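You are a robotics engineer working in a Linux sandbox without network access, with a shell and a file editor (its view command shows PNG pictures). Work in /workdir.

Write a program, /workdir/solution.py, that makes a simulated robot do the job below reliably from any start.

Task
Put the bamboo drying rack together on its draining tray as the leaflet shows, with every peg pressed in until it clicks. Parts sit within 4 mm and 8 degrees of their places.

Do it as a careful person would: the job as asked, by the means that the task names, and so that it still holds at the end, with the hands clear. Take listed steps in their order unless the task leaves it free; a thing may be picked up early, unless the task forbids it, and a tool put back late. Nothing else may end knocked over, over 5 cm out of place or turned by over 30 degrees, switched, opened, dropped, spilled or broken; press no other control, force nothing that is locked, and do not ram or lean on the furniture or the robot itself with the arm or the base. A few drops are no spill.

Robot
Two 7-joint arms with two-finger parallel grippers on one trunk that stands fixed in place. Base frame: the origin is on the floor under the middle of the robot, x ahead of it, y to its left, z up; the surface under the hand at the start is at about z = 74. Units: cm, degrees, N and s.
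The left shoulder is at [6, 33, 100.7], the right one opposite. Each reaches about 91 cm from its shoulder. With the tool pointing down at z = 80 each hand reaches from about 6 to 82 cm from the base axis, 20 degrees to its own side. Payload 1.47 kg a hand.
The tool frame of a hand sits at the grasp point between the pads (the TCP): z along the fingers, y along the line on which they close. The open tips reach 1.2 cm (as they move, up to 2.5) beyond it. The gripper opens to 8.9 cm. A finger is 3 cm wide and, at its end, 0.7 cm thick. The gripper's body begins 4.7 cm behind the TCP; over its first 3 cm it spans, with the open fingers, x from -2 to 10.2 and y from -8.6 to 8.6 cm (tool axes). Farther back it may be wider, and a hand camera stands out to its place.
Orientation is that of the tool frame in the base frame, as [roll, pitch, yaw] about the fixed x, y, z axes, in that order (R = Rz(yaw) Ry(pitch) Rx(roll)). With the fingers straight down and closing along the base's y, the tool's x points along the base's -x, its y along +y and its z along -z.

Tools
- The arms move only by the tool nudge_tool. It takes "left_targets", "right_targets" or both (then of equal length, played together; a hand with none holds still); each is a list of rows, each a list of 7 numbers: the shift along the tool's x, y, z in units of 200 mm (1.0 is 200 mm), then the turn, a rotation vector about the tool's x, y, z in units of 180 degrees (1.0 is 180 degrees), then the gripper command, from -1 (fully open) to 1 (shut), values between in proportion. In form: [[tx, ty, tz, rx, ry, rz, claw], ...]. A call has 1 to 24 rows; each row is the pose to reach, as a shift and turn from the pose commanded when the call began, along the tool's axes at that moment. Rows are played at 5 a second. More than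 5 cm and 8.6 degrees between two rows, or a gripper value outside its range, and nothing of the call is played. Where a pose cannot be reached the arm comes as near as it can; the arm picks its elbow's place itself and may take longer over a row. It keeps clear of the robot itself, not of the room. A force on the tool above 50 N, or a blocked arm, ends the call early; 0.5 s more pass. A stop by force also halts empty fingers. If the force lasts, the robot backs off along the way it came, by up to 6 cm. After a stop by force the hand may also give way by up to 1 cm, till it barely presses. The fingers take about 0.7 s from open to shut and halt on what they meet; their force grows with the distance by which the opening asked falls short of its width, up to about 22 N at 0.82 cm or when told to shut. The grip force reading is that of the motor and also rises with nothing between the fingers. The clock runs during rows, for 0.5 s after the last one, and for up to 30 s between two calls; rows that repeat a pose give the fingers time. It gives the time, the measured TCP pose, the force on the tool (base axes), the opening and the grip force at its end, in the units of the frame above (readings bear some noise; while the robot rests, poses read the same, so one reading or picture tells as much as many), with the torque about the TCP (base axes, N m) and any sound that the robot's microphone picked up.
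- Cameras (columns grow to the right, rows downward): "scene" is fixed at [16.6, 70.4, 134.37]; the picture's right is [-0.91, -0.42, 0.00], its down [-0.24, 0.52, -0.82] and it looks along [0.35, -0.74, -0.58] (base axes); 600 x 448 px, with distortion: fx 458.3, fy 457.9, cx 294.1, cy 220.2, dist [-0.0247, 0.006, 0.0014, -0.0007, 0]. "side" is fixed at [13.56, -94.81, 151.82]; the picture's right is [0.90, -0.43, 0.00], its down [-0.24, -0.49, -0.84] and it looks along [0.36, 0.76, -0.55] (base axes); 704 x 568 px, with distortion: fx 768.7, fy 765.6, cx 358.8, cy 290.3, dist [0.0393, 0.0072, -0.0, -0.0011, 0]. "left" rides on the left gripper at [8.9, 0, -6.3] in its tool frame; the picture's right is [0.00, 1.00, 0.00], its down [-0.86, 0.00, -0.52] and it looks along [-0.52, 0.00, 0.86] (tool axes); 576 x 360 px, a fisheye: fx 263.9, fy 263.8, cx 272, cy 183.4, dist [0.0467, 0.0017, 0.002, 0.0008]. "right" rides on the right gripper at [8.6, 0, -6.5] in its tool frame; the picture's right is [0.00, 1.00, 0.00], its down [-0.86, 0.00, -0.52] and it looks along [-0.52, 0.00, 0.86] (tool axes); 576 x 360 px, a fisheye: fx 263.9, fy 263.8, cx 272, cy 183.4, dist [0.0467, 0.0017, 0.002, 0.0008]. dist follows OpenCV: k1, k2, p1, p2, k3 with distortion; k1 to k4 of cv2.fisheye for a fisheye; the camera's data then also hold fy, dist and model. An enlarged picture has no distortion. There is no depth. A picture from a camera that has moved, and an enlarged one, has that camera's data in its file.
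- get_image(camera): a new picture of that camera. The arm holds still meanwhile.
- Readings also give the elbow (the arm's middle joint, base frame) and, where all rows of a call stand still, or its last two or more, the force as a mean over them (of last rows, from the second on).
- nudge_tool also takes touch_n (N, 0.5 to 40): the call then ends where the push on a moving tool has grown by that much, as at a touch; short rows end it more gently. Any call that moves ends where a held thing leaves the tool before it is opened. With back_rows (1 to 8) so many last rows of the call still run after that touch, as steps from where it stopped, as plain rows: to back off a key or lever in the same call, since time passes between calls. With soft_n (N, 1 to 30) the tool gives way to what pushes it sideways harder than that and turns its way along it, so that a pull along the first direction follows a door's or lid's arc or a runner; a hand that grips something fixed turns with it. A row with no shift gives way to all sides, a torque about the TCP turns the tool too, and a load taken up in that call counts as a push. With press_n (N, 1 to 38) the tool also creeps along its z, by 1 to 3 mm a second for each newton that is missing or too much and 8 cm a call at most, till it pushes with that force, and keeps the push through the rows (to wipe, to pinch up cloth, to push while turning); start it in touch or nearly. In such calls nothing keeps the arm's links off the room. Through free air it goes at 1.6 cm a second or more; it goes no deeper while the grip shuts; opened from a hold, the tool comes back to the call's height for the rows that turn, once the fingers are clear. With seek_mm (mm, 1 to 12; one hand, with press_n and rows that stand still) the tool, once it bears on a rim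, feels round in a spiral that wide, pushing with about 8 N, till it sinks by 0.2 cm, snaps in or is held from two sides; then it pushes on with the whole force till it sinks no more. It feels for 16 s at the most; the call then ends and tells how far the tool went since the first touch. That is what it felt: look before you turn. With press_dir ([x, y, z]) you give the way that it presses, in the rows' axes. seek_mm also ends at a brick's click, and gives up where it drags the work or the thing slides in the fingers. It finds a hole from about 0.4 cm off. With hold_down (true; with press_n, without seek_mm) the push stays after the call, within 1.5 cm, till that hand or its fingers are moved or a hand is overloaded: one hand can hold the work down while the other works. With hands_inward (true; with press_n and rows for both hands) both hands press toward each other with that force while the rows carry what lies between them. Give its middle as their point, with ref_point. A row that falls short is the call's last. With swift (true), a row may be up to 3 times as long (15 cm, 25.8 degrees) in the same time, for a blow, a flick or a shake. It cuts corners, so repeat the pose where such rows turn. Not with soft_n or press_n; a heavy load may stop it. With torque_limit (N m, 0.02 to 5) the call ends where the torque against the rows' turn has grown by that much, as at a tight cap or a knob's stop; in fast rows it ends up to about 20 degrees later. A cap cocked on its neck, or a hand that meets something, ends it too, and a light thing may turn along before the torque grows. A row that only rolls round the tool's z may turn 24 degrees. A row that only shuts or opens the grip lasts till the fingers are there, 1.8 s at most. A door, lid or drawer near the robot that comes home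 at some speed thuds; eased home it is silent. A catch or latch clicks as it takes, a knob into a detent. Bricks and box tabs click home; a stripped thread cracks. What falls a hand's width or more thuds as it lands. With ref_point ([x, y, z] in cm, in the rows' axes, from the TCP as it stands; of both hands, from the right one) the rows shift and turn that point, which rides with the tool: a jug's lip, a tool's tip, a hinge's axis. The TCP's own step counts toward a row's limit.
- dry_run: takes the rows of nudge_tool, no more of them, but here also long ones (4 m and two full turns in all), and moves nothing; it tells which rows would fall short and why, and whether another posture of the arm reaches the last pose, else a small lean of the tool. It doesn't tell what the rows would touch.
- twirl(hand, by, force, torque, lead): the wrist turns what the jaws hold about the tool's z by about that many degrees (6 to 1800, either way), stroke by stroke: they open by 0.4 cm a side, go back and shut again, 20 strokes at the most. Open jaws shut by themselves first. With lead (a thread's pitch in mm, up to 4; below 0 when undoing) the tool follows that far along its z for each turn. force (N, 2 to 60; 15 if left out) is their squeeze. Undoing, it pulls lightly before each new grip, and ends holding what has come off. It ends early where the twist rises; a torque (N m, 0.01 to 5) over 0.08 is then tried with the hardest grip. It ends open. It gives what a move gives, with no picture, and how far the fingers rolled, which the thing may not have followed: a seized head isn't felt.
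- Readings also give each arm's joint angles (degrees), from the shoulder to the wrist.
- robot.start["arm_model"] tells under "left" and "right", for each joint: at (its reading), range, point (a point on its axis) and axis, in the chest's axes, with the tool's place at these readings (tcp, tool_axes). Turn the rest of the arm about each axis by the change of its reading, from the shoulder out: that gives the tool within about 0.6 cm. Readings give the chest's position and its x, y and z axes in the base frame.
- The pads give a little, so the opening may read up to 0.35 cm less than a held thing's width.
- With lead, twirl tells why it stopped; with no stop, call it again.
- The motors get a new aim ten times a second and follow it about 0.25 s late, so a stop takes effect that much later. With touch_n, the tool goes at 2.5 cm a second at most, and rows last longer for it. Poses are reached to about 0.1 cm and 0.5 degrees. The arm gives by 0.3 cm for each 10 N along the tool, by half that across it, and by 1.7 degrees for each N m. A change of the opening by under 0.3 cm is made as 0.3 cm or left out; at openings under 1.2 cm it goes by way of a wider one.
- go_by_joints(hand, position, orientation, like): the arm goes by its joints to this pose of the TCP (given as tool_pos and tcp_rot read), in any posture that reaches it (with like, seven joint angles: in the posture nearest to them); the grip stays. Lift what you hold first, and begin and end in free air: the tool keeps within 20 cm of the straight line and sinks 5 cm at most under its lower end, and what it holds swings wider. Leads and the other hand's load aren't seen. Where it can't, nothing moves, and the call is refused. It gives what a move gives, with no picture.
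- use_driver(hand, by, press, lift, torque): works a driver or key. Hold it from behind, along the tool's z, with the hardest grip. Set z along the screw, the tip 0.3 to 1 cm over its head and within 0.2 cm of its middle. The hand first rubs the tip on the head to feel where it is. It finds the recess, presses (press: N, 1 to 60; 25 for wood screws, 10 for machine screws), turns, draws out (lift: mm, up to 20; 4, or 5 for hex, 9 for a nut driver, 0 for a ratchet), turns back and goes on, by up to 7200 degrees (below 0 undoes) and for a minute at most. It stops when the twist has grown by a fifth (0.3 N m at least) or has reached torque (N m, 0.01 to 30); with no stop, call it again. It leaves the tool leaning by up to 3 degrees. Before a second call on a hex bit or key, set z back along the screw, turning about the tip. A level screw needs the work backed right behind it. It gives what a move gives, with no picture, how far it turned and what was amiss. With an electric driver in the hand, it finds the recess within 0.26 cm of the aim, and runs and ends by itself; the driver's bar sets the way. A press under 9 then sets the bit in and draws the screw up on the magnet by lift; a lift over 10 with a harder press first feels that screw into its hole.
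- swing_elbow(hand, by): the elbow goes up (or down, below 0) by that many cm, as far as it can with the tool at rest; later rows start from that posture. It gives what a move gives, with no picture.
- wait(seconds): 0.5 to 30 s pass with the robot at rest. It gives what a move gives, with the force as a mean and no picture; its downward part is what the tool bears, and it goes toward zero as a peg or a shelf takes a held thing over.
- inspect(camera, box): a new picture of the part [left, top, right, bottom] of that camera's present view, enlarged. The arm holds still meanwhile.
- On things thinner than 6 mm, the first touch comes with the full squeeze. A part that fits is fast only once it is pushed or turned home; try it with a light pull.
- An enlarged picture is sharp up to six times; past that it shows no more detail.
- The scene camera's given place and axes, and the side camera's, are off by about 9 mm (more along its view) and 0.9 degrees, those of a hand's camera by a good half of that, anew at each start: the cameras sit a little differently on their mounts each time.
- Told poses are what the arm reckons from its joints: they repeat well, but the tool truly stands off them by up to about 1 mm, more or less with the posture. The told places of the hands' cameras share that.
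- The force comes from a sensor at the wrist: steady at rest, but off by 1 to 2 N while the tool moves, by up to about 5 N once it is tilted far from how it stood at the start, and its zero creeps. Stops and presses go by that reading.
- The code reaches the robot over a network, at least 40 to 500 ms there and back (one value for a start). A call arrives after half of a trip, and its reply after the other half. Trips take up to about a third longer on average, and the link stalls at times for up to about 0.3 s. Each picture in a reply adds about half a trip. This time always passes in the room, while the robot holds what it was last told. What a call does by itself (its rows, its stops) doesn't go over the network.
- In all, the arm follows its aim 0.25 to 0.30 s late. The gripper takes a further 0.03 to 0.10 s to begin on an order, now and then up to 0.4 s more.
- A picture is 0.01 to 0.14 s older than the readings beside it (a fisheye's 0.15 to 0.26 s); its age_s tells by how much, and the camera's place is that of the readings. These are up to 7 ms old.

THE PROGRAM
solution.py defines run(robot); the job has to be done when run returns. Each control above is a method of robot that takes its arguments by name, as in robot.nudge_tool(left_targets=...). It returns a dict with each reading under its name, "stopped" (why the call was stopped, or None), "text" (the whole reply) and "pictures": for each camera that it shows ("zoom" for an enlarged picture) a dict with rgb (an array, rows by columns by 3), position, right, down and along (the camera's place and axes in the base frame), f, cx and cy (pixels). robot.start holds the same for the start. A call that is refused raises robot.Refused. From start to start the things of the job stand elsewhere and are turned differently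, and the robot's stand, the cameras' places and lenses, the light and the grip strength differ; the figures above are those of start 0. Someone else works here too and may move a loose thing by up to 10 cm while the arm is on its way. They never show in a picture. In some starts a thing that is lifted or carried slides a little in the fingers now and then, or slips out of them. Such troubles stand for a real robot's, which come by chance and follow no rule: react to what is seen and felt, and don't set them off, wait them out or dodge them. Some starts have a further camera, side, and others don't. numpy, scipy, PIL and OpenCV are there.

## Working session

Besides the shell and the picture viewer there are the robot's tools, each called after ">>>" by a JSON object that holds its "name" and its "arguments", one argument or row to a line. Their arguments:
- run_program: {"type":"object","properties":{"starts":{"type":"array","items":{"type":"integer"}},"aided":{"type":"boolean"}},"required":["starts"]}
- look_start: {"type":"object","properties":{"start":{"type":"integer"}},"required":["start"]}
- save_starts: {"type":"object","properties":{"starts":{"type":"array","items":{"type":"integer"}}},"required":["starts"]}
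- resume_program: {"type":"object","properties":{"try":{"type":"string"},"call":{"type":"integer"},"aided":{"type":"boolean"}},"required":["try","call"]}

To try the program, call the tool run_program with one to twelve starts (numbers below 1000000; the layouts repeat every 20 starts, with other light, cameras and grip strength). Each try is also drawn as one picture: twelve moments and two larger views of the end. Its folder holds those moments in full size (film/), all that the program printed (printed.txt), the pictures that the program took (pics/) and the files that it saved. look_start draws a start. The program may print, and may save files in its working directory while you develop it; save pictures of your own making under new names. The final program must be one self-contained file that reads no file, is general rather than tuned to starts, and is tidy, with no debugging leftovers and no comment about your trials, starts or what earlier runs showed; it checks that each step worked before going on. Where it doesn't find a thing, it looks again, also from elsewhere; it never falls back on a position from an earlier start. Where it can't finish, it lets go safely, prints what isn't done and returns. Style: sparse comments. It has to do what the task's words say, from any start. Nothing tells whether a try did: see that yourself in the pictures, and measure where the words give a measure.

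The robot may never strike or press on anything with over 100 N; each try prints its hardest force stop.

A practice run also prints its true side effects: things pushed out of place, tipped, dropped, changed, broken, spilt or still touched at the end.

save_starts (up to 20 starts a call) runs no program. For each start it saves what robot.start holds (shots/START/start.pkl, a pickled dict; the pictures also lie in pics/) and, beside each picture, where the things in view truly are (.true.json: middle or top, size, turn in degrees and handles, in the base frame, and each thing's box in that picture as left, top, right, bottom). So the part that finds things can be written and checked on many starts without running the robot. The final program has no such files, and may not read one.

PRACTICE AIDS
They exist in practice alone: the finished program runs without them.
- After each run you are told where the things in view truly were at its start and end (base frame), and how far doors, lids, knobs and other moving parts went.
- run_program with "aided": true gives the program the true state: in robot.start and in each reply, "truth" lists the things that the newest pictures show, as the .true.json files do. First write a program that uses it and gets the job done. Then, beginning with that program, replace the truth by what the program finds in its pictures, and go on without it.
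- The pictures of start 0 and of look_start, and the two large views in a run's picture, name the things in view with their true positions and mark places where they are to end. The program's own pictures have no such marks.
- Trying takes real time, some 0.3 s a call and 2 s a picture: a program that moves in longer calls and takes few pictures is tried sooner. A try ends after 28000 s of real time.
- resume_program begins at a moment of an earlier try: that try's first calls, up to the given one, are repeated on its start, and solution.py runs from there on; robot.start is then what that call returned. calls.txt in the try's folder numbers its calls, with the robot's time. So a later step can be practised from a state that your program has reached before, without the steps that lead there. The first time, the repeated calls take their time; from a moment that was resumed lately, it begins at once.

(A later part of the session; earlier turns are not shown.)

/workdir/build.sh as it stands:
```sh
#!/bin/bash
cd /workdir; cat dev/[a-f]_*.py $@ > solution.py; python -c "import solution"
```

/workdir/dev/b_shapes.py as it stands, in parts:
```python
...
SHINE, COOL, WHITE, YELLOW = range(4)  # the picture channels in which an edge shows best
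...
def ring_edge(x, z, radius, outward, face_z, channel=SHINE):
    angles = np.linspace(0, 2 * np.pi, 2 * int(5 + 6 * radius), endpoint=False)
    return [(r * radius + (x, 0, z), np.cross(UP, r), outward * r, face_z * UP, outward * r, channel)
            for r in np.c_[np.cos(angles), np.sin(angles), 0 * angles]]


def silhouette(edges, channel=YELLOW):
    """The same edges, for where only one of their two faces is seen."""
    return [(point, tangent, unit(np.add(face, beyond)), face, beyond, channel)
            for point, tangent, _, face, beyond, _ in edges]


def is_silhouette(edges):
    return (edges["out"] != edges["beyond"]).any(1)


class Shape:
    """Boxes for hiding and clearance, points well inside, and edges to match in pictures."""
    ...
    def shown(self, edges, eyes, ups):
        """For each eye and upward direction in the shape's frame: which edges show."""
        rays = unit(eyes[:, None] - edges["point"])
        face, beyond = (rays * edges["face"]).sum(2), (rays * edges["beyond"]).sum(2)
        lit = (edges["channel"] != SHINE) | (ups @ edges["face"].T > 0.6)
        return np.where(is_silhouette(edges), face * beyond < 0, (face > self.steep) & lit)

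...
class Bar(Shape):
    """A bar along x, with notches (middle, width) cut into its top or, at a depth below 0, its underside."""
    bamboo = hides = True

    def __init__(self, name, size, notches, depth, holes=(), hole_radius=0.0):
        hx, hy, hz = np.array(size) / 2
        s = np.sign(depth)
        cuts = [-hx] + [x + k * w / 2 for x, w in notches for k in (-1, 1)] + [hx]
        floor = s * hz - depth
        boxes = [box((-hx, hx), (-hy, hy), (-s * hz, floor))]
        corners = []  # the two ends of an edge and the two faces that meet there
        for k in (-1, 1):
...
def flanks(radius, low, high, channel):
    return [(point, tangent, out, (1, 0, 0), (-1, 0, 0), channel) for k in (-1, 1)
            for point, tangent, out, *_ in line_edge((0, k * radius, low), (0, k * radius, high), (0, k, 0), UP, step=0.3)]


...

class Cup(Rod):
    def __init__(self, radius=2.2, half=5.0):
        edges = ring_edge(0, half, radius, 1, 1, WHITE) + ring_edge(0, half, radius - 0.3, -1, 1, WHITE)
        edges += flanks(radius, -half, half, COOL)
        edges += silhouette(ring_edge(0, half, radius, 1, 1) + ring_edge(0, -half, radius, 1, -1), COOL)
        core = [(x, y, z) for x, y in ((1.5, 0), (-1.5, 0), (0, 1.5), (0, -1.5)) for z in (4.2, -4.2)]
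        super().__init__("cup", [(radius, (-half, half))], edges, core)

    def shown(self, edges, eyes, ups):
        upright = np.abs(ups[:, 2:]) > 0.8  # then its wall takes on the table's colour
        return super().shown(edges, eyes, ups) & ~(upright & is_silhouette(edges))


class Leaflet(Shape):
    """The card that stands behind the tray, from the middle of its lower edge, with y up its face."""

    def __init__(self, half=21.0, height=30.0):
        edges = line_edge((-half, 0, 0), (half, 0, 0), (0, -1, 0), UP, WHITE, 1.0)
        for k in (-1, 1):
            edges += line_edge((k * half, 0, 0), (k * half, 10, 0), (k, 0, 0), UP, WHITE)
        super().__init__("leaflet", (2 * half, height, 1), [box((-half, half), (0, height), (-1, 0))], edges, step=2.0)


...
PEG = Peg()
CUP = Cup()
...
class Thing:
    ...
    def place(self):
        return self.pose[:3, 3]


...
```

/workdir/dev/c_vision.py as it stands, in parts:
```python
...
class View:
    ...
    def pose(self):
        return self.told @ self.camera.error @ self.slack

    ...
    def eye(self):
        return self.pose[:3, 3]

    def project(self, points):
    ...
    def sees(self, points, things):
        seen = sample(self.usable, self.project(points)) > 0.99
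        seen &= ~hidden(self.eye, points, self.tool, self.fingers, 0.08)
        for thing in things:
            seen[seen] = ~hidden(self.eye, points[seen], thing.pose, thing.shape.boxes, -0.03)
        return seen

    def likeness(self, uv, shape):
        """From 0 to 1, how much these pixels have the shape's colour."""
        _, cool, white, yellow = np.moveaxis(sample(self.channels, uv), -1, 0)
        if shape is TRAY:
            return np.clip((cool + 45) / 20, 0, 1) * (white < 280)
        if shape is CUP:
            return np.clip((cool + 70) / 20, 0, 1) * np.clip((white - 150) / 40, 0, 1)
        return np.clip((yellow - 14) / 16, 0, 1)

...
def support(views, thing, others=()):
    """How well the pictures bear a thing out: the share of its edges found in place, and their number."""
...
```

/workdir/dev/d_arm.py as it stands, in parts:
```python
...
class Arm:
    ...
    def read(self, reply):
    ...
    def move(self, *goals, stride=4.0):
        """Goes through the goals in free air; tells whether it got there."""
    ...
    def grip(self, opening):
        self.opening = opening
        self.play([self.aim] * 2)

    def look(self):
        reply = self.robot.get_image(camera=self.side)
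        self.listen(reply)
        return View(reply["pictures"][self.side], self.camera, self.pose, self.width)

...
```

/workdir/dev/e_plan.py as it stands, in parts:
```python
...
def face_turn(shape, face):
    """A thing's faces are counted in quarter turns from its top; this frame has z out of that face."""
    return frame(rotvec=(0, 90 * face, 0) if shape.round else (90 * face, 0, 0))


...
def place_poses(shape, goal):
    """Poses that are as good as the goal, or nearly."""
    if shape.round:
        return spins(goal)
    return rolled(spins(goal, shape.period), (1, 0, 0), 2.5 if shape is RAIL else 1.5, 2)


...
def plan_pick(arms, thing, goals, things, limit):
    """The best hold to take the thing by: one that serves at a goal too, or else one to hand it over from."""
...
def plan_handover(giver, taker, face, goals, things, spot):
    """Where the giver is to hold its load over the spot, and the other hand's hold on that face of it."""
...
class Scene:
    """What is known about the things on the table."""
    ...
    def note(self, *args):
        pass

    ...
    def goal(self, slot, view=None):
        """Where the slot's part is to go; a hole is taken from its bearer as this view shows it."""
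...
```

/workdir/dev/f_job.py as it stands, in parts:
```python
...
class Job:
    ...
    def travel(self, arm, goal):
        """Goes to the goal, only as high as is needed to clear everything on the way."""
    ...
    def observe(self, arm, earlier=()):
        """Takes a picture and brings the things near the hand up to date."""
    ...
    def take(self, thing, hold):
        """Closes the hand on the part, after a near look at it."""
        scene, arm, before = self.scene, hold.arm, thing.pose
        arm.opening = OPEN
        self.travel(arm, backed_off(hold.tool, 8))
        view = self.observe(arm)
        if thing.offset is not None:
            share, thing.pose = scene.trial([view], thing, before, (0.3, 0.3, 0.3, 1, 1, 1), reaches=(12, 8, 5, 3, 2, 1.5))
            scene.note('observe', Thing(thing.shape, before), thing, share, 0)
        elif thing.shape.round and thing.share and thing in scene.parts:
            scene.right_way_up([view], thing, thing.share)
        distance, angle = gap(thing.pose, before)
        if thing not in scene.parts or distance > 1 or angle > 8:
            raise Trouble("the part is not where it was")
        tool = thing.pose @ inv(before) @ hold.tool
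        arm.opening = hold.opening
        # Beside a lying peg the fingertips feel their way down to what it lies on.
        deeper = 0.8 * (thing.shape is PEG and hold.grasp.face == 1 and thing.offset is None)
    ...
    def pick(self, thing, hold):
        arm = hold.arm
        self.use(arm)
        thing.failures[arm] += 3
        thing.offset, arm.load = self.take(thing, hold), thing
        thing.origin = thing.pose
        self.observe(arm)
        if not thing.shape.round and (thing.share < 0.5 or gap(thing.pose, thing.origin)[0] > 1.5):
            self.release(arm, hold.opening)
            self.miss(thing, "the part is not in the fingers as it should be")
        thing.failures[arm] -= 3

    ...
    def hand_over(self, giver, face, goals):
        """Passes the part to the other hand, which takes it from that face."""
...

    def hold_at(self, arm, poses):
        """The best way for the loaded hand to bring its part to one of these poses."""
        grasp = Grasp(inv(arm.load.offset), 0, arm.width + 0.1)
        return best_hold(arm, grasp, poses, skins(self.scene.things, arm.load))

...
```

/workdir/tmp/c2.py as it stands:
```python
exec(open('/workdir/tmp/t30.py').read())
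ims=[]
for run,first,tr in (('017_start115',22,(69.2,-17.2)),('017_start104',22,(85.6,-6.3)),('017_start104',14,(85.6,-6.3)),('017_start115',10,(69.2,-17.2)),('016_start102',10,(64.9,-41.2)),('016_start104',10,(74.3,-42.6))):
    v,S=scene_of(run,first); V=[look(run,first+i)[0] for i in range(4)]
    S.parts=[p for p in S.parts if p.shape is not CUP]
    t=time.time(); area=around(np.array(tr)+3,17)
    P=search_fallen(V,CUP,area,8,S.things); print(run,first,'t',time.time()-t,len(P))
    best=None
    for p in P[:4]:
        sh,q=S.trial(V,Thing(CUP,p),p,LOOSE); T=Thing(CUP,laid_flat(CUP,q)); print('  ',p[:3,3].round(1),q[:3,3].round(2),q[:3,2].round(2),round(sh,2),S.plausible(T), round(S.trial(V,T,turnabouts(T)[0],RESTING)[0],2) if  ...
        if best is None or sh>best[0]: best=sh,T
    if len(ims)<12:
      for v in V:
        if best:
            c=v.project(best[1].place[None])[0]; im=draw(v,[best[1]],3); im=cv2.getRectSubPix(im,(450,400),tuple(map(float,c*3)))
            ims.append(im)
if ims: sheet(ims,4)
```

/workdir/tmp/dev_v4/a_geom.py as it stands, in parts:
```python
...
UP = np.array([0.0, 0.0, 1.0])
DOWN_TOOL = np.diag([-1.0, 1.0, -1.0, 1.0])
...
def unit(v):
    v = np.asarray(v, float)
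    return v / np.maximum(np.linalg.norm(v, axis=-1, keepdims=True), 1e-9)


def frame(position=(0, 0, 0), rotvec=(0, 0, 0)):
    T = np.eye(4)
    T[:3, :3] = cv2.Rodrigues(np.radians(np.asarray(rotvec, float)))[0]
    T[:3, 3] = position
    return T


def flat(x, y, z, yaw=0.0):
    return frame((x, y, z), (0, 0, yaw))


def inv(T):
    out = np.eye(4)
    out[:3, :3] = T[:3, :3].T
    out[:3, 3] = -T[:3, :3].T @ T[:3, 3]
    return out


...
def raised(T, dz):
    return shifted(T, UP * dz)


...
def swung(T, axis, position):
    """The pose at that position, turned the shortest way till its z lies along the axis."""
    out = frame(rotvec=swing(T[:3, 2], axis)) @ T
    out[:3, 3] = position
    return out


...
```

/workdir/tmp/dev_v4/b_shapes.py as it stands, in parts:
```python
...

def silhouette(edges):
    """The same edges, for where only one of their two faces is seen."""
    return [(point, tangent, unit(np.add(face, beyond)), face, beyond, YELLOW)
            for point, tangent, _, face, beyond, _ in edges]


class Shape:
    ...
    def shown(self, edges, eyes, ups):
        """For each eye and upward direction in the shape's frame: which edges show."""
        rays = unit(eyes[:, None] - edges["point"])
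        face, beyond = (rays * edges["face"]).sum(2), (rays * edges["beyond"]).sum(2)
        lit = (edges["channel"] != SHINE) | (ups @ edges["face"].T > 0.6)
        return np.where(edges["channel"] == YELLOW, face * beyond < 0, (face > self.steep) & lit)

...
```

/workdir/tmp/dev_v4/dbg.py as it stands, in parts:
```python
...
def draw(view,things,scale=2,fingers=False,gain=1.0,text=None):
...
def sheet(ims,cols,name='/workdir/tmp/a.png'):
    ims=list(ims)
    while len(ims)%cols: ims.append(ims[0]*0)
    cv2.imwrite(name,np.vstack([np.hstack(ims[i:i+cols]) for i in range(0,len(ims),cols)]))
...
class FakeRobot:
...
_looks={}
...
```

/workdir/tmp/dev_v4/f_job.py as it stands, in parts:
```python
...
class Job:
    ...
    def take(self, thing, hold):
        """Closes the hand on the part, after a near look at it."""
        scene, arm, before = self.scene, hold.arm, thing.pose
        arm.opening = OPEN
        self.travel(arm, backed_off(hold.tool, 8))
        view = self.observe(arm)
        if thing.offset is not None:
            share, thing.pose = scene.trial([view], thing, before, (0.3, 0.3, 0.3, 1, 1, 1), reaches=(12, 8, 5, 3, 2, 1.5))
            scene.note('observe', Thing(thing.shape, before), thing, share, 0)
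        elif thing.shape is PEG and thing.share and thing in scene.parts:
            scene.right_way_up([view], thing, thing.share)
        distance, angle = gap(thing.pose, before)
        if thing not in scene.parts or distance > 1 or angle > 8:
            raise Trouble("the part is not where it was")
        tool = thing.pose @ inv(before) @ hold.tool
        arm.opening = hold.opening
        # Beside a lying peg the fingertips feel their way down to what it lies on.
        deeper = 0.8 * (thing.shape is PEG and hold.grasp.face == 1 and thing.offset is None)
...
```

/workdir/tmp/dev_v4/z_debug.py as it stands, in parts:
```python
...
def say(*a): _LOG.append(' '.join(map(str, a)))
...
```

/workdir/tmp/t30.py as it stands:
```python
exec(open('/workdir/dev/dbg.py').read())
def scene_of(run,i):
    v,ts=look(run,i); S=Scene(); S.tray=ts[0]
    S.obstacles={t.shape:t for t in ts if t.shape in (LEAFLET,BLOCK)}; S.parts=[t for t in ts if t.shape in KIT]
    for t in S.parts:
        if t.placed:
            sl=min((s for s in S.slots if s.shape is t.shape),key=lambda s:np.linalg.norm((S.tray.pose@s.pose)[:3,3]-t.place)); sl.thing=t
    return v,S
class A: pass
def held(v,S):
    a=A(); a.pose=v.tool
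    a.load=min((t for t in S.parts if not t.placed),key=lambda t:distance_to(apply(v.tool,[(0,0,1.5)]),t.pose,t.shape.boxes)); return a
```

```bash
cd /workdir; export OMP_NUM_THREADS=1; python - <<'E'
f='dev/b_shapes.py'; s=open(f).read()
a='''    """The card that stands behind the tray, from the middle of its lower edge, with y up its face."""
'''
assert a in s; s=s.replace(a,a+"    hides = True\n"); open(f,'w').write(s)
E
python tmp/c2.py
```

```text
017_start115 22 t 32.69279766082764 2
   [ 69.6 -16.9  76.1] [ 69.28 -17.17  76.21] [ 0.38 -0.92  0.06] 0.14 True 0.16
   [ 69.6 -16.9  76.1] [ 69.17 -17.2   76.21] [-0.34  0.94 -0.07] 0.16 True 0.16
017_start104 22 t 40.3225200176239 8
   [86.3 -8.2 79. ] [86.55 -8.17 78.69] [-0.82  0.21 -0.53] 0.19 True 0.18
   [86.3 -8.2 79. ] [86.55 -8.17 78.7 ] [ 0.82 -0.21  0.53] 0.19 True 0.19
   [86.9 -6.7 77. ] [87.23 -6.41 76.95] [0.97 0.13 0.2 ] 0.23 True 0.19
   [87.3 -6.7 77. ] [87.29 -6.54 77.04] [0.98 0.19 0.07] 0.21 True 0.19
017_start104 14 t 43.16347360610962 8
   [85.6 -4.4 78.4] [85.34 -4.62 78.3 ] [0.73 0.58 0.35] 0.21 True 0.21
   [87.6 -5.1 76.1] [87.62 -5.5  76.47] [0.92 0.39 0.07] 0.24 True 0.22
   [85.8 -4.9 77.9] [85.65 -5.25 77.55] [ 0.97  0.22 -0.11] 0.18 True 0.16
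   [87.  -4.5 77.6] [87.41 -5.48 76.76] [0.89 0.42 0.16] 0.26 True 0.24
017_start115 10 t 42.18181562423706 8
   [ 69.2 -16.7  78.3] [ 69.23 -17.59  78.2 ] [ 0.32 -0.85 -0.43] 0.23 True 0.21
   [ 72.8 -18.1  76.7] [ 72.83 -17.96  76.89] [-0.57 -0.82 -0.12] 0.17 True 0.16
   [ 72.8 -18.1  76.7] [ 72.75 -17.78  76.88] [0.54 0.83 0.11] 0.17 True 0.18
   [ 73.2 -18.9  77.3] [ 73.34 -19.31  76.87] [ 0.98  0.16 -0.14] 0.23 True 0.21
016_start102 10 t 1.9273502826690674 5
   [ 64.9 -41.5  77. ] [ 64.91 -41.35  77.06] [ 0.52 -0.85 -0.12] 0.68 True 0.68
   [ 65.  -41.4  76.7] [ 64.91 -41.35  77.07] [-0.52  0.85  0.12] 0.69 True 0.69
   [ 65.  -41.5  77.7] [ 64.92 -41.35  77.05] [-0.51  0.85  0.17] 0.6 True 0.65
   [ 65.  -41.1  78.2] [ 64.91 -41.35  77.07] [-0.52  0.85  0.12] 0.69 True 0.69
016_start104 10 t 4.21444296836853 8
   [ 74.4 -42.7  76.7] [ 74.34 -42.77  77.1 ] [ 0.41  0.9  -0.14] 0.64 True 0.59
   [ 74.4 -42.7  76.7] [ 74.33 -42.75  77.13] [-0.42 -0.89  0.16] 0.58 True 0.61
   [ 74.1 -43.   77.7] [ 74.11 -42.69  77.69] [-0.29 -0.91 -0.28] 0.35 True 0.29
   [ 74.4 -42.6  77.7] [ 74.31 -42.76  77.15] [ 0.43  0.88 -0.2 ] 0.62 True 0.6
```

View /workdir/tmp/a.png

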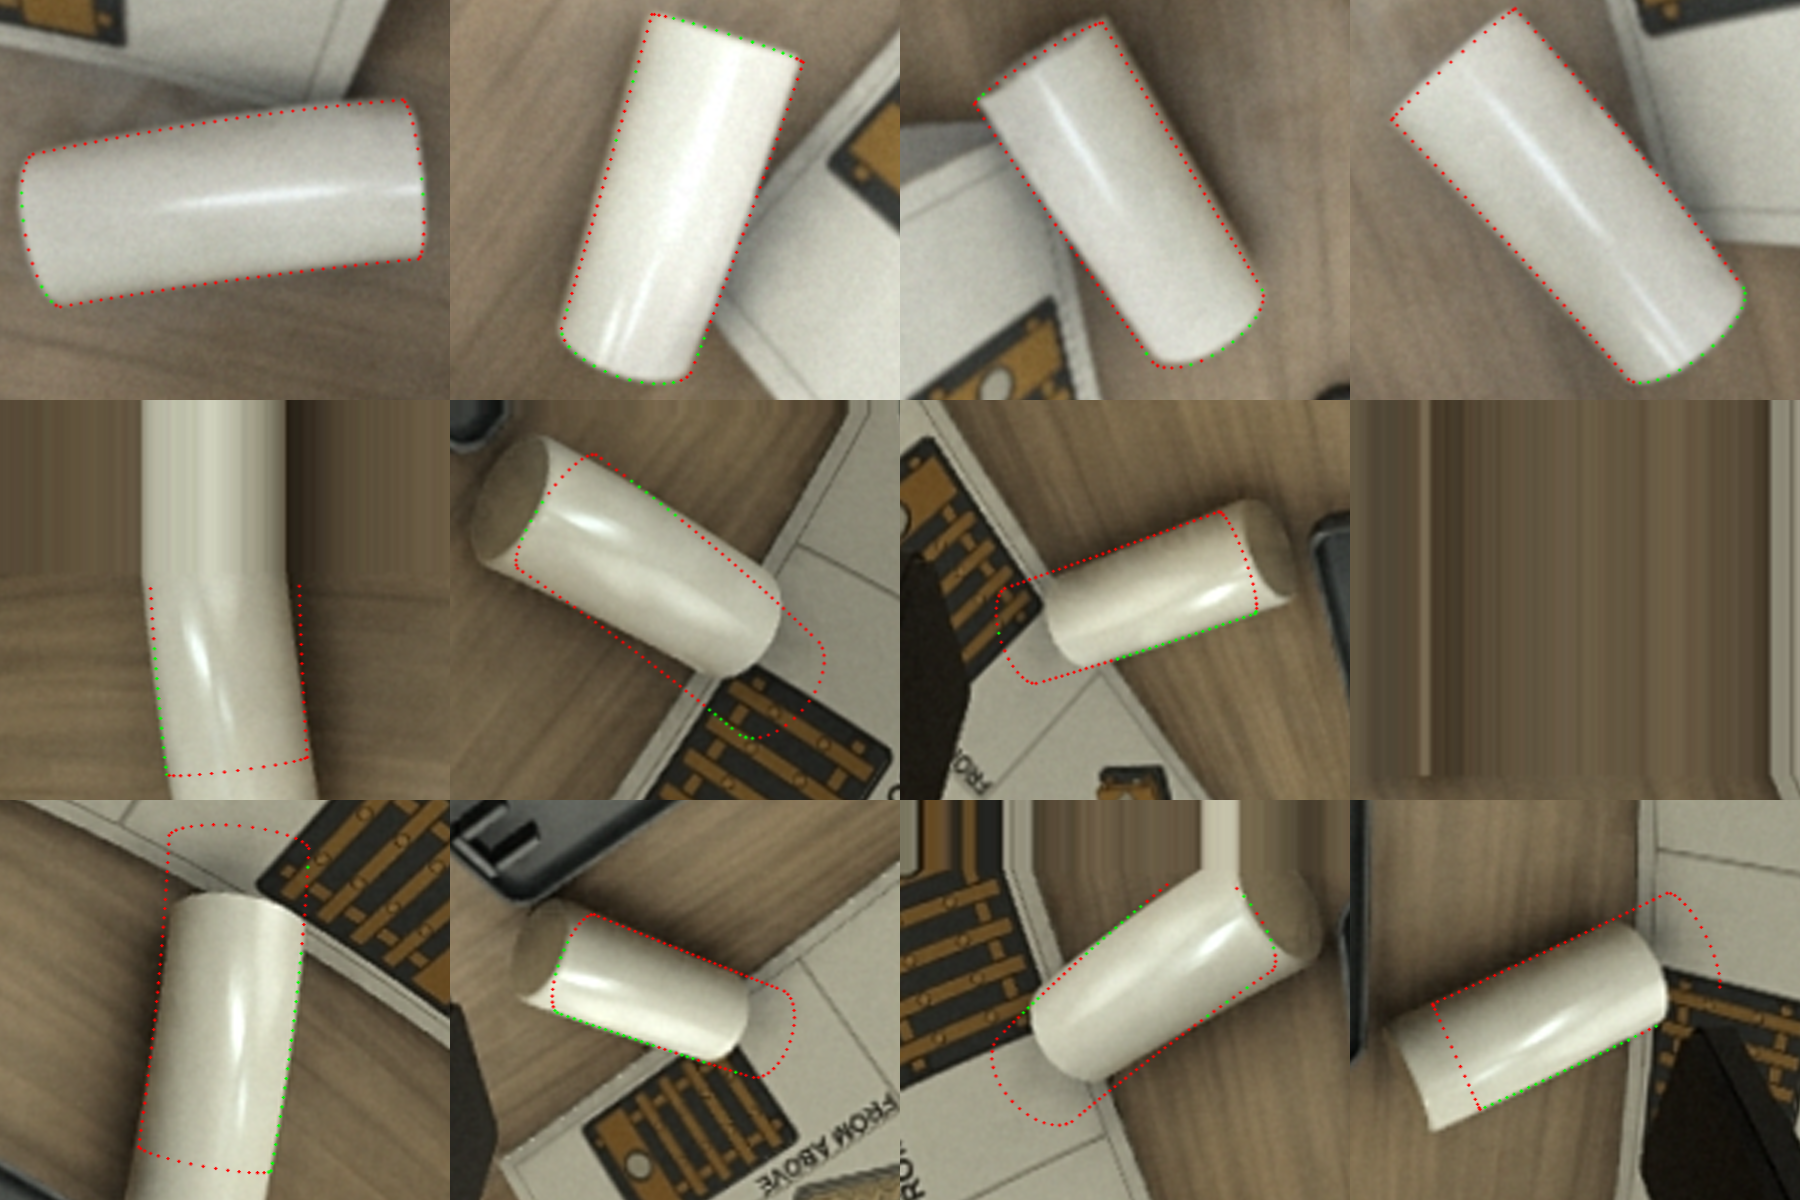

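```bash
cd /workdir; export OMP_NUM_THREADS=1; cat > tmp/c3.py <<'E'
exec(open('/workdir/tmp/t30.py').read())
ims=[]
for run,c,ax in (('017_start115',(69.2,-17.2,76.2),(0.36,-0.93,0)),('017_start104',(85.6,-6.3,76.2),(.95,.31,0)),('016_start102',(64.9,-41.35,77.06),(.52,-.85,-.12)),('016_start104',(74.34,-42.77,77.1),(.41,.9,-.14))):
    look(run,0); n=len(_looks[run]); V=[look(run,i)[0] for i in range(10,n)]
    for k in (1,-1):
        e=np.array(c)+5*k*np.array(ax); sc=[(unit(v.eye-e)@ax*k if v.sees(e[None],[])[0] and np.linalg.norm(v.eye-e)<36 else -1) for v in V]
        o=np.argsort(sc)[::-1]
        for j in (o[0],o[min(3,len(o)-1)]):
            v=V[j]; uv=v.project(e[None])[0]; im=cv2.getRectSubPix(draw(v,[],5),(400,400),tuple(map(float,uv*5))); cv2.putText(im,f'{run[-3:]} k{k} {sc[j]:.2f}',(5,20),0,.7,(255,255,0),2); ims.append(im)
sheet(ims,4)
E
python tmp/c3.py
```

```text
(no output)
```

View /workdir/tmp/a.png

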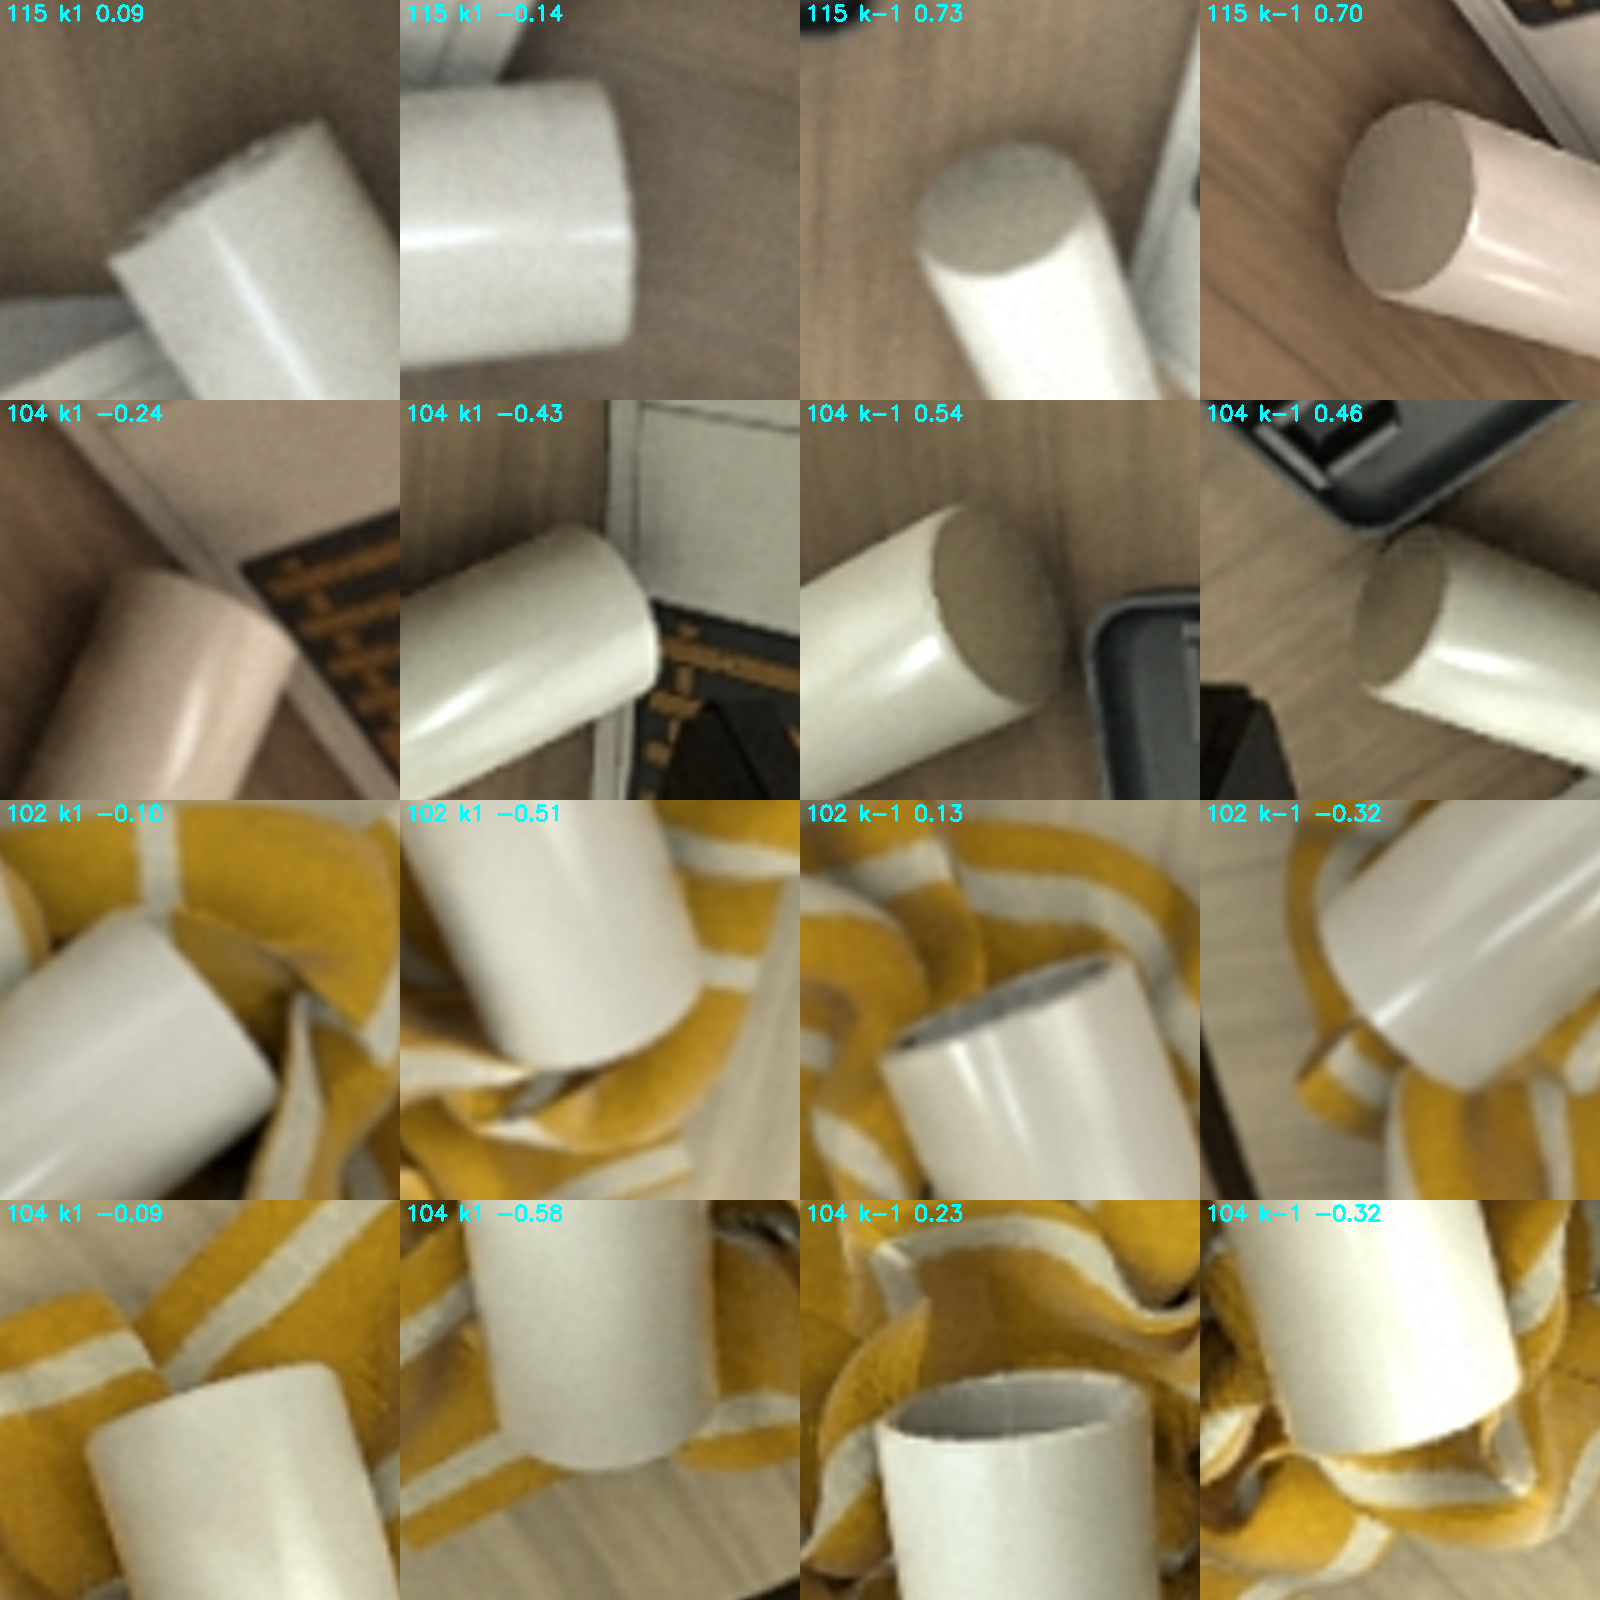

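```bash
cd /workdir; export OMP_NUM_THREADS=1; cat > tmp/ed.py <<'E'
def sub(f,a,b,n=1):
    s=open(f).read(); assert s.count(a)>=1,(f,a); assert n!=1 or s.count(a)==1,(f,a,s.count(a)); open(f,'w').write(s.replace(a,b))
A,B,C,D,E_,F,Z='dev/a_geom.py','dev/b_shapes.py','dev/c_vision.py','dev/d_arm.py','dev/e_plan.py','dev/f_job.py','dev/z_debug.py'
E
python - <<'E'
exec(open('tmp/ed.py').read())
sub(B,'''def silhouette(edges, channel=YELLOW):''','''def silhouette(edges):''')
sub(B,'''face, beyond, channel)
            for point, tangent, _, face, beyond, _ in edges]


def is_silhouette(edges):
    return (edges["out"] != edges["beyond"]).any(1)
''','''face, beyond, YELLOW)
            for point, tangent, _, face, beyond, _ in edges]
''')
sub(B,'np.where(is_silhouette(edges), face * beyond < 0','np.where(edges["channel"] == YELLOW, face * beyond < 0')
s=open(B).read(); i=s.index('class Cup'); j=s.index('class Leaflet')
s=s[:i]+'''class Cup(Rod):
    def __init__(self, radius=2.2, half=5.0):
        mouth = ring_edge(0, half, radius - 0.3, -1, 1, WHITE)
        edges = mouth + ring_edge(0, half, radius, 1, 1, WHITE) + flanks(radius, -half, half, WHITE)
        edges += [(point, tangent, end, out, end, WHITE)
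                  for k in (-1, 1) for point, tangent, out, end, *_ in ring_edge(0, k * half, radius, 1, k)]
        core = [(x, y, z) for x, y in ((0, 1.5), (0, -1.5), (1.5, 0), (-1.5, 0)) for z in (4, -4)]
        super().__init__("cup", [(radius, (-half, half))], edges, core)
        self.mouth = Shape("mouth", self.size, self.boxes + [[0.3], [-0.3]], mouth)

    def shown(self, edges, eyes, ups):
        """Only what faces up is white; an upright face takes on the table's colour."""
        return super().shown(edges, eyes, ups) & (ups @ edges["face"].T > 0.5)


'''+s[j:]
open(B,'w').write(s)
sub(C,'''            return np.clip((cool + 70) / 20, 0, 1) * np.clip((white - 150) / 40, 0, 1)''','''            return np.clip((white - 130) / 40, 0, 1)''')
sub(F,'''        elif thing.shape.round and thing.share and thing in scene.parts:''','''        elif thing.shape is PEG and thing.share and thing in scene.parts:''')
E
python tmp/c2.py
```

```text
017_start115 22 t 38.311946868896484 8
   [ 69.2 -17.2  75.5] [ 69.19 -17.29  75.93] [-0.34  0.94 -0.  ] 0.84 True 0.78
   [ 69.2 -17.2  75.5] [ 69.19 -17.29  75.93] [ 0.34 -0.94  0.  ] 0.84 True 0.78
   [ 69.  -16.3  76.7] [ 69.19 -17.11  76.63] [-0.34  0.9  -0.26] 0.45 True 0.45
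   [ 69.  -17.2  77. ] [ 69.16 -17.23  75.87] [ 0.34 -0.94 -0.05] 0.79 True 0.84
017_start104 22 t 41.04550814628601 8
   [86.5 -5.9 75.8] [85.36 -6.44 76.34] [-0.95 -0.3   0.  ] 0.98 True 0.98
   [86.5 -5.9 75.8] [85.36 -6.44 76.34] [ 0.95  0.3  -0.  ] 0.98 True 0.98
   [86.5 -6.4 77.2] [85.37 -6.44 76.34] [-0.95 -0.3   0.  ] 0.98 True 0.98
   [86.5 -6.4 77.2] [85.37 -6.44 76.34] [ 0.95  0.3  -0.  ] 0.98 True 0.98
017_start104 14 t 43.06006598472595 8
   [86.3 -6.1 76.6] [85.48 -6.37 76.44] [-0.95 -0.31 -0.  ] 0.99 True 0.83
   [86.3 -6.1 76.6] [85.48 -6.37 76.44] [0.95 0.31 0.  ] 0.99 True 0.83
   [87.1 -6.  76.1] [86.73 -5.94 76.47] [ 0.95  0.31 -0.  ] 0.72 True 0.57
   [87.1 -6.  76.1] [86.73 -5.94 76.47] [-0.95 -0.31  0.  ] 0.72 True 0.57
017_start115 10 t 44.99445605278015 8
   [ 69.1 -16.8  78.6] [ 69.42 -17.94  77.07] [ 0.32 -0.9  -0.31] 0.42 True 0.51
   [ 69.1 -16.8  78.6] [ 69.4  -17.87  77.11] [-0.32  0.9   0.31] 0.41 True 0.51
   [ 68.8 -15.3  77.2] [ 68.52 -15.52  77.25] [ 0.32 -0.76 -0.57] 0.2 True 0.14
   [ 68.6 -15.6  80.6] [ 68.57 -15.4   80.44] [ 0.27 -0.82 -0.51] 0.45 False 0.21
016_start102 10 t 20.075575828552246 8
   [ 64.8 -41.2  76.9] [ 64.89 -41.35  77.  ] [ 0.52 -0.85 -0.12] 0.96 True 0.96
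   [ 64.8 -41.2  76.9] [ 64.89 -41.35  77.  ] [-0.52  0.85  0.12] 0.96 True 0.96
   [ 64.7 -41.3  76.4] [ 64.89 -41.36  77.  ] [-0.52  0.85  0.11] 0.96 True 0.96
   [ 64.7 -41.3  76.4] [ 64.89 -41.36  77.  ] [ 0.52 -0.85 -0.11] 0.96 True 0.96
016_start104 10 t 20.02045512199402 8
   [ 74.4 -42.8  76.7] [ 74.23 -42.72  77.23] [ 0.42  0.89 -0.15] 0.77 True 0.77
   [ 74.4 -42.8  76.7] [ 74.23 -42.72  77.23] [-0.42 -0.89  0.15] 0.77 True 0.77
   [ 74.3 -42.8  76.8] [ 74.23 -42.79  76.8 ] [-0.41 -0.89 -0.21] 0.4 True 0.39
   [ 74.3 -42.8  76.8] [ 74.22 -42.79  76.81] [0.41 0.89 0.21] 0.39 True 0.39
```

View /workdir/tmp/a.png

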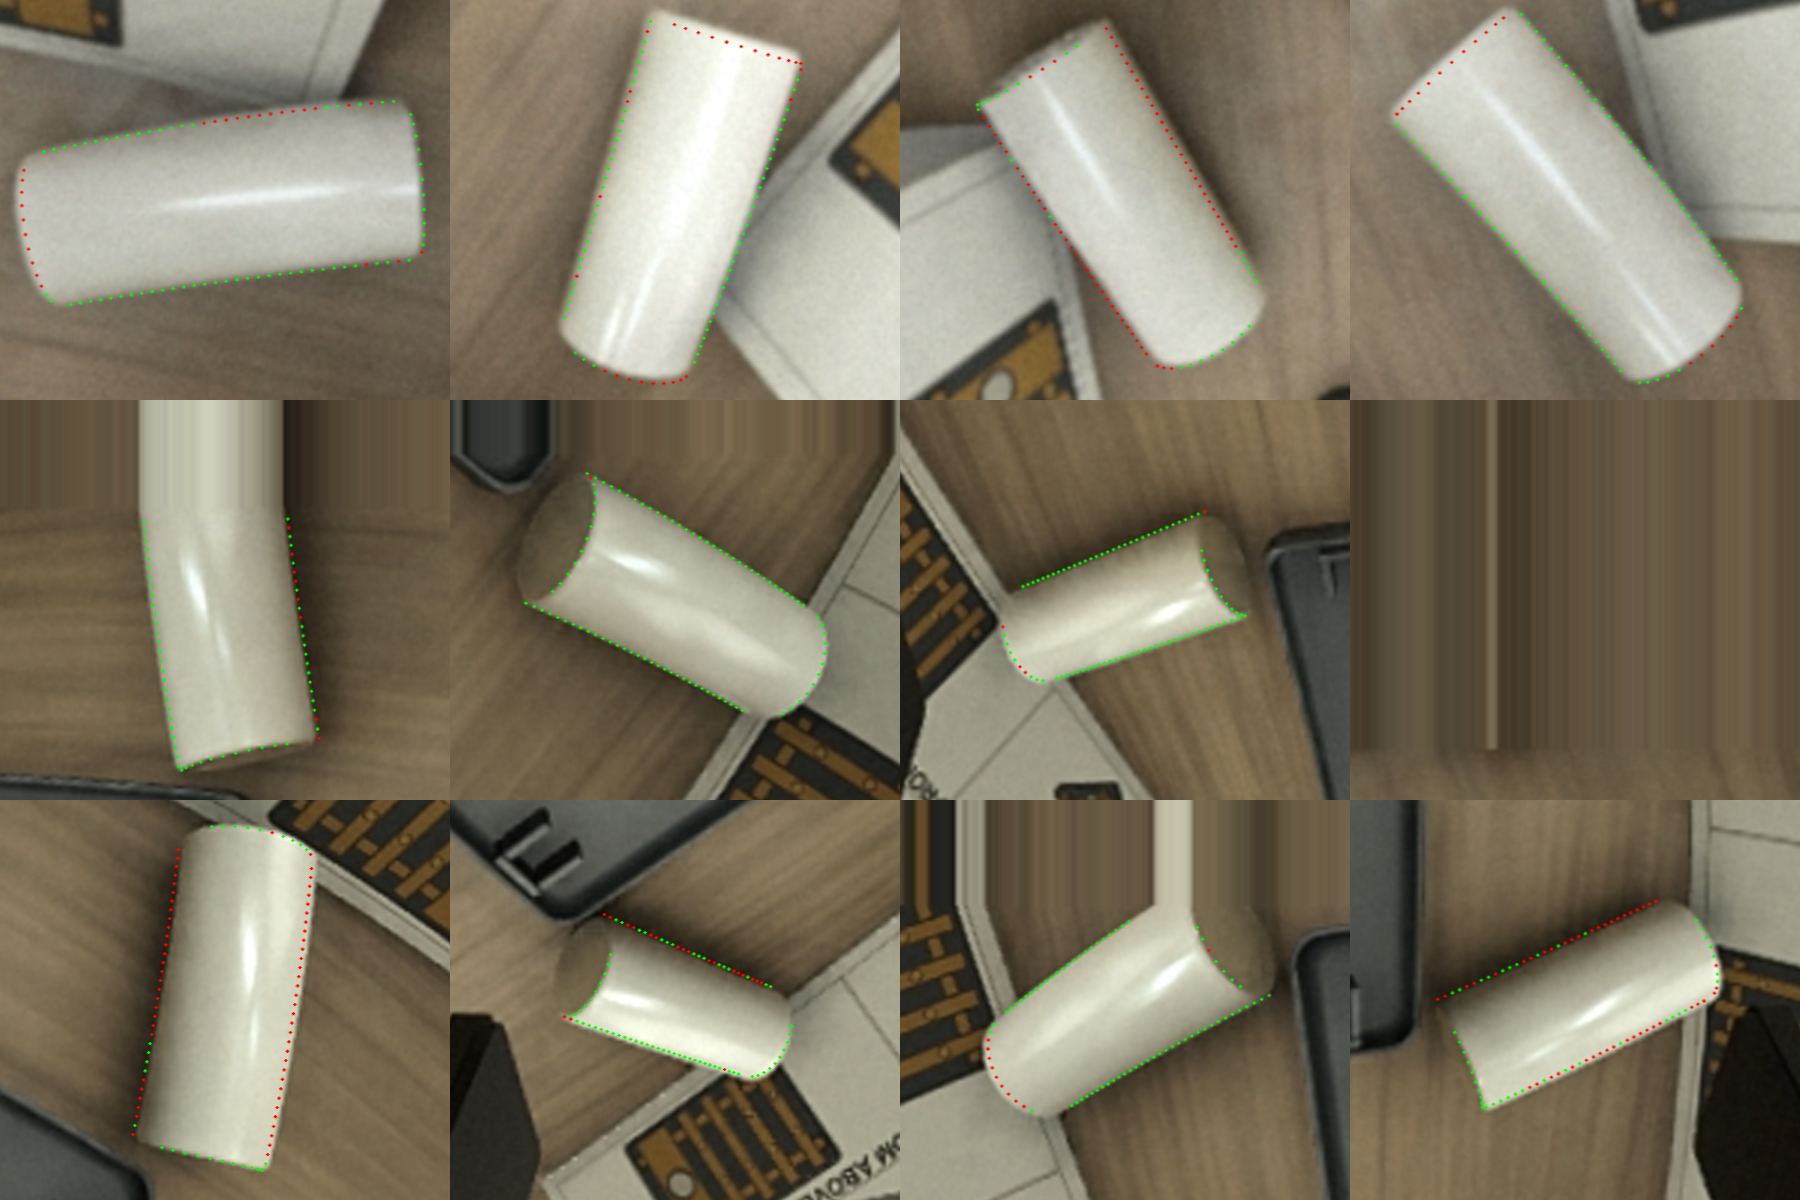

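```bash
cd /workdir; export OMP_NUM_THREADS=1; python - <<'E'
exec(open('tmp/ed.py').read())
sub(F,'''        arm = hold.arm
        for face in {0: (), 1: (0,), 2: (1, 0), 3: (0,)}[hold.grasp.face]:
            arm = self.hand_over(arm, face, goals)
        self.place(arm, slot)
''','''        self.place(self.turn_up(hold.arm, hold.grasp.face, goals), slot)
''')
sub(F,'''    def hold_at(self, arm, poses):''','''    def turn_up(self, arm, face, goals):
        """Passes a part that is held from that face from hand to hand; gives the arm that holds it from the top."""
        thing = arm.load
        if face == 0:
            return arm
        if face == 2:
            return self.hand_over(self.hand_over(arm, 1, goals), 0, goals)
        arm = self.hand_over(arm, 0, goals)
        if thing.shape is CUP: self.scene.note('mouth', *support([arm.look()], Thing(CUP.mouth, thing.pose)))
        # Which end of a fallen cup is the open one shows only now.
        if thing.shape is CUP and support([arm.look()], Thing(CUP.mouth, thing.pose))[0] < 0.4:
            thing.offset = thing.offset @ face_turn(CUP, 2)
            return self.turn_up(arm, 2, goals)
        return arm

    def hold_at(self, arm, poses):''')
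E
cat > tmp/c4.py <<'E'
exec(open('/workdir/tmp/t30.py').read())
for run,k,c,ax in (('017_start115',115,(69.2,-17.2,76.2),(0.36,-0.93,0)),('017_start104',104,(85.6,-6.3,76.2),(.95,.31,0))):
  for sg in (1,-1):
    v,S=scene_of(run,22); S.parts=[p for p in S.parts if p.shape is not CUP]
    cup=Thing(CUP,swung(np.eye(4),sg*np.array(ax),c)); S.parts.append(cup)
    R=FakeRobot(k); arms=[Arm(R,'left'),Arm(R,'right')]; goals=place_poses(CUP,S.goal(S.slots[-1]))
    h=plan_pick(arms,cup,goals,S.things,60); print(run,h and (h.arm.side,h.grasp.face,h.cost))
    if not h: continue
    g=h.arm; g.load=cup; g.width=4.4; cup.offset=inv(h.grasp.tool)
    for face in (0,'flip',1,0):
        if face=='flip': cup.offset=cup.offset@face_turn(CUP,2); continue
        t=arms[g is arms[0]]; x,y,_=S.tray.place
        p=plan_handover(g,t,face,goals,S.things,(x-16,y/2)); print('  ',face,p and (round(p[1].cost,1),p[1].pose[:3,3].round(1),p[1].pose[:3,2].round(2)))
        if not p: break
        g.load=None; g=t; g.load=cup; g.width=4.4; cup.offset=inv(p[1].grasp.tool)
E
python tmp/c4.py
```

```text
017_start115 None
017_start115 None
017_start104 ('right', 1, np.float64(9.782095519503496))
   0 (np.float64(1.4), array([54.1,  3.1, 85. ]), array([0.33, 0.86, 0.38]))
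   1 (np.float64(0.7), array([54.1,  3.1, 84. ]), array([-0.34, -0.73, -0.59]))
   0 (np.float64(4.3), array([54.1,  3.1, 84. ]), array([0.  , 0.5 , 0.87]))
017_start104 ('right', 1, np.float64(9.782095519503496))
   0 (np.float64(5.2), array([54.1,  3.1, 84. ]), array([-0.  ,  0.23,  0.97]))
   1 (np.float64(0.7), array([54.1,  3.1, 84. ]), array([-0.47, -0.7 , -0.55]))
   0 (np.float64(4.3), array([54.1,  3.1, 84. ]), array([0.  , 0.5 , 0.87]))
```

```bash
cd /workdir; export OMP_NUM_THREADS=1; grep -h "held cup" runs/01[3-7]*/log.txt | grep -v loose | awk '{for(i=1;i<=NF;i++) if($i ~ /^s[01]\./) printf "%s ", $i} END {print ""}'; python - <<'E'
exec(open('tmp/ed.py').read())
sub(F,'''        if thing.shape is CUP: self.scene.note('mouth', *support([arm.look()], Thing(CUP.mouth, thing.pose)))
        # Which end of a fallen cup is the open one shows only now.
        if thing.shape is CUP and support([arm.look()], Thing(CUP.mouth, thing.pose))[0] < 0.4:
            thing.offset = thing.offset @ face_turn(CUP, 2)
            return self.turn_up(arm, 2, goals)
        return arm
''','''        if thing.shape is CUP:  # which end is the open one shows only when it stands upright
            self.travel(arm, raised(swung(thing.pose, UP, thing.place), 3) @ inv(thing.offset))
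            self.observe(arm)
            if thing.share < 0.7:
                thing.offset = thing.offset @ face_turn(CUP, 2)
                return self.turn_up(arm, 2, goals)
        return arm
''')
sub(B,'''        mouth = ring_edge(0, half, radius - 0.3, -1, 1, WHITE)
        edges = mouth + ring_edge(0, half, radius, 1, 1, WHITE) + flanks(radius, -half, half, WHITE)
''','''        edges = ring_edge(0, half, radius, 1, 1, WHITE) + ring_edge(0, half, radius - 0.3, -1, 1, WHITE)
        edges += flanks(radius, -half, half, WHITE)
''')
sub(B,'''        self.mouth = Shape("mouth", self.size, self.boxes + [[0.3], [-0.3]], mouth)
''','')
E
cat > tmp/cupexp.py <<'E'

# ---- test: only the cup, let go at a lean while it is carried
_travel = Job.travel
_drops = [1]
def _travel2(self, arm, goal):
    if arm.load and _drops[0]:
        _drops[0] -= 1
        t = self.scene.tray.place; a = t[1] * 1.7 + t[0]
        up = raised(arm.aim, 9); T = frame(rotvec=36 * np.array([np.cos(a), np.sin(a), 0])) @ DOWN_TOOL @ flat(0, 0, 0, 70); T[:3, 3] = t + (0, -3, 10)
        arm.move(up, raised(T, 5), T); say('FORCED DROP'); arm.grip(7); arm.move(raised(T, 8)); arm.grip(0)
    return _travel(self, arm, goal)
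Job.travel = _travel2
_asm = Job.assemble
def _assemble(self):
    sc = self.scene; slot = sc.slots[-1]; slot.bearers = (); sc.slots = [slot]; slot.tries = 4
    _asm(self)
Job.assemble = _assemble
_goal = Scene.goal
Scene.goal = lambda self, slot, view=None: _goal(self, slot)
E
./build.sh dev/z_debug.py tmp/cupexp.py
```

```text
s0.75 s0.89 s0.73 s0.63 s0.74 s0.97 s0.90 s0.94 s0.80 s0.60 s0.79 s0.75 s0.75 s0.92 s0.79 s0.74 s0.95 s0.93 s0.48 s0.59 s0.78 s0.81 s0.69 s0.93 s0.50 s0.65 s0.82 s0.74 s1.00 s0.86 s0.80 s0.78 s0.40 
```

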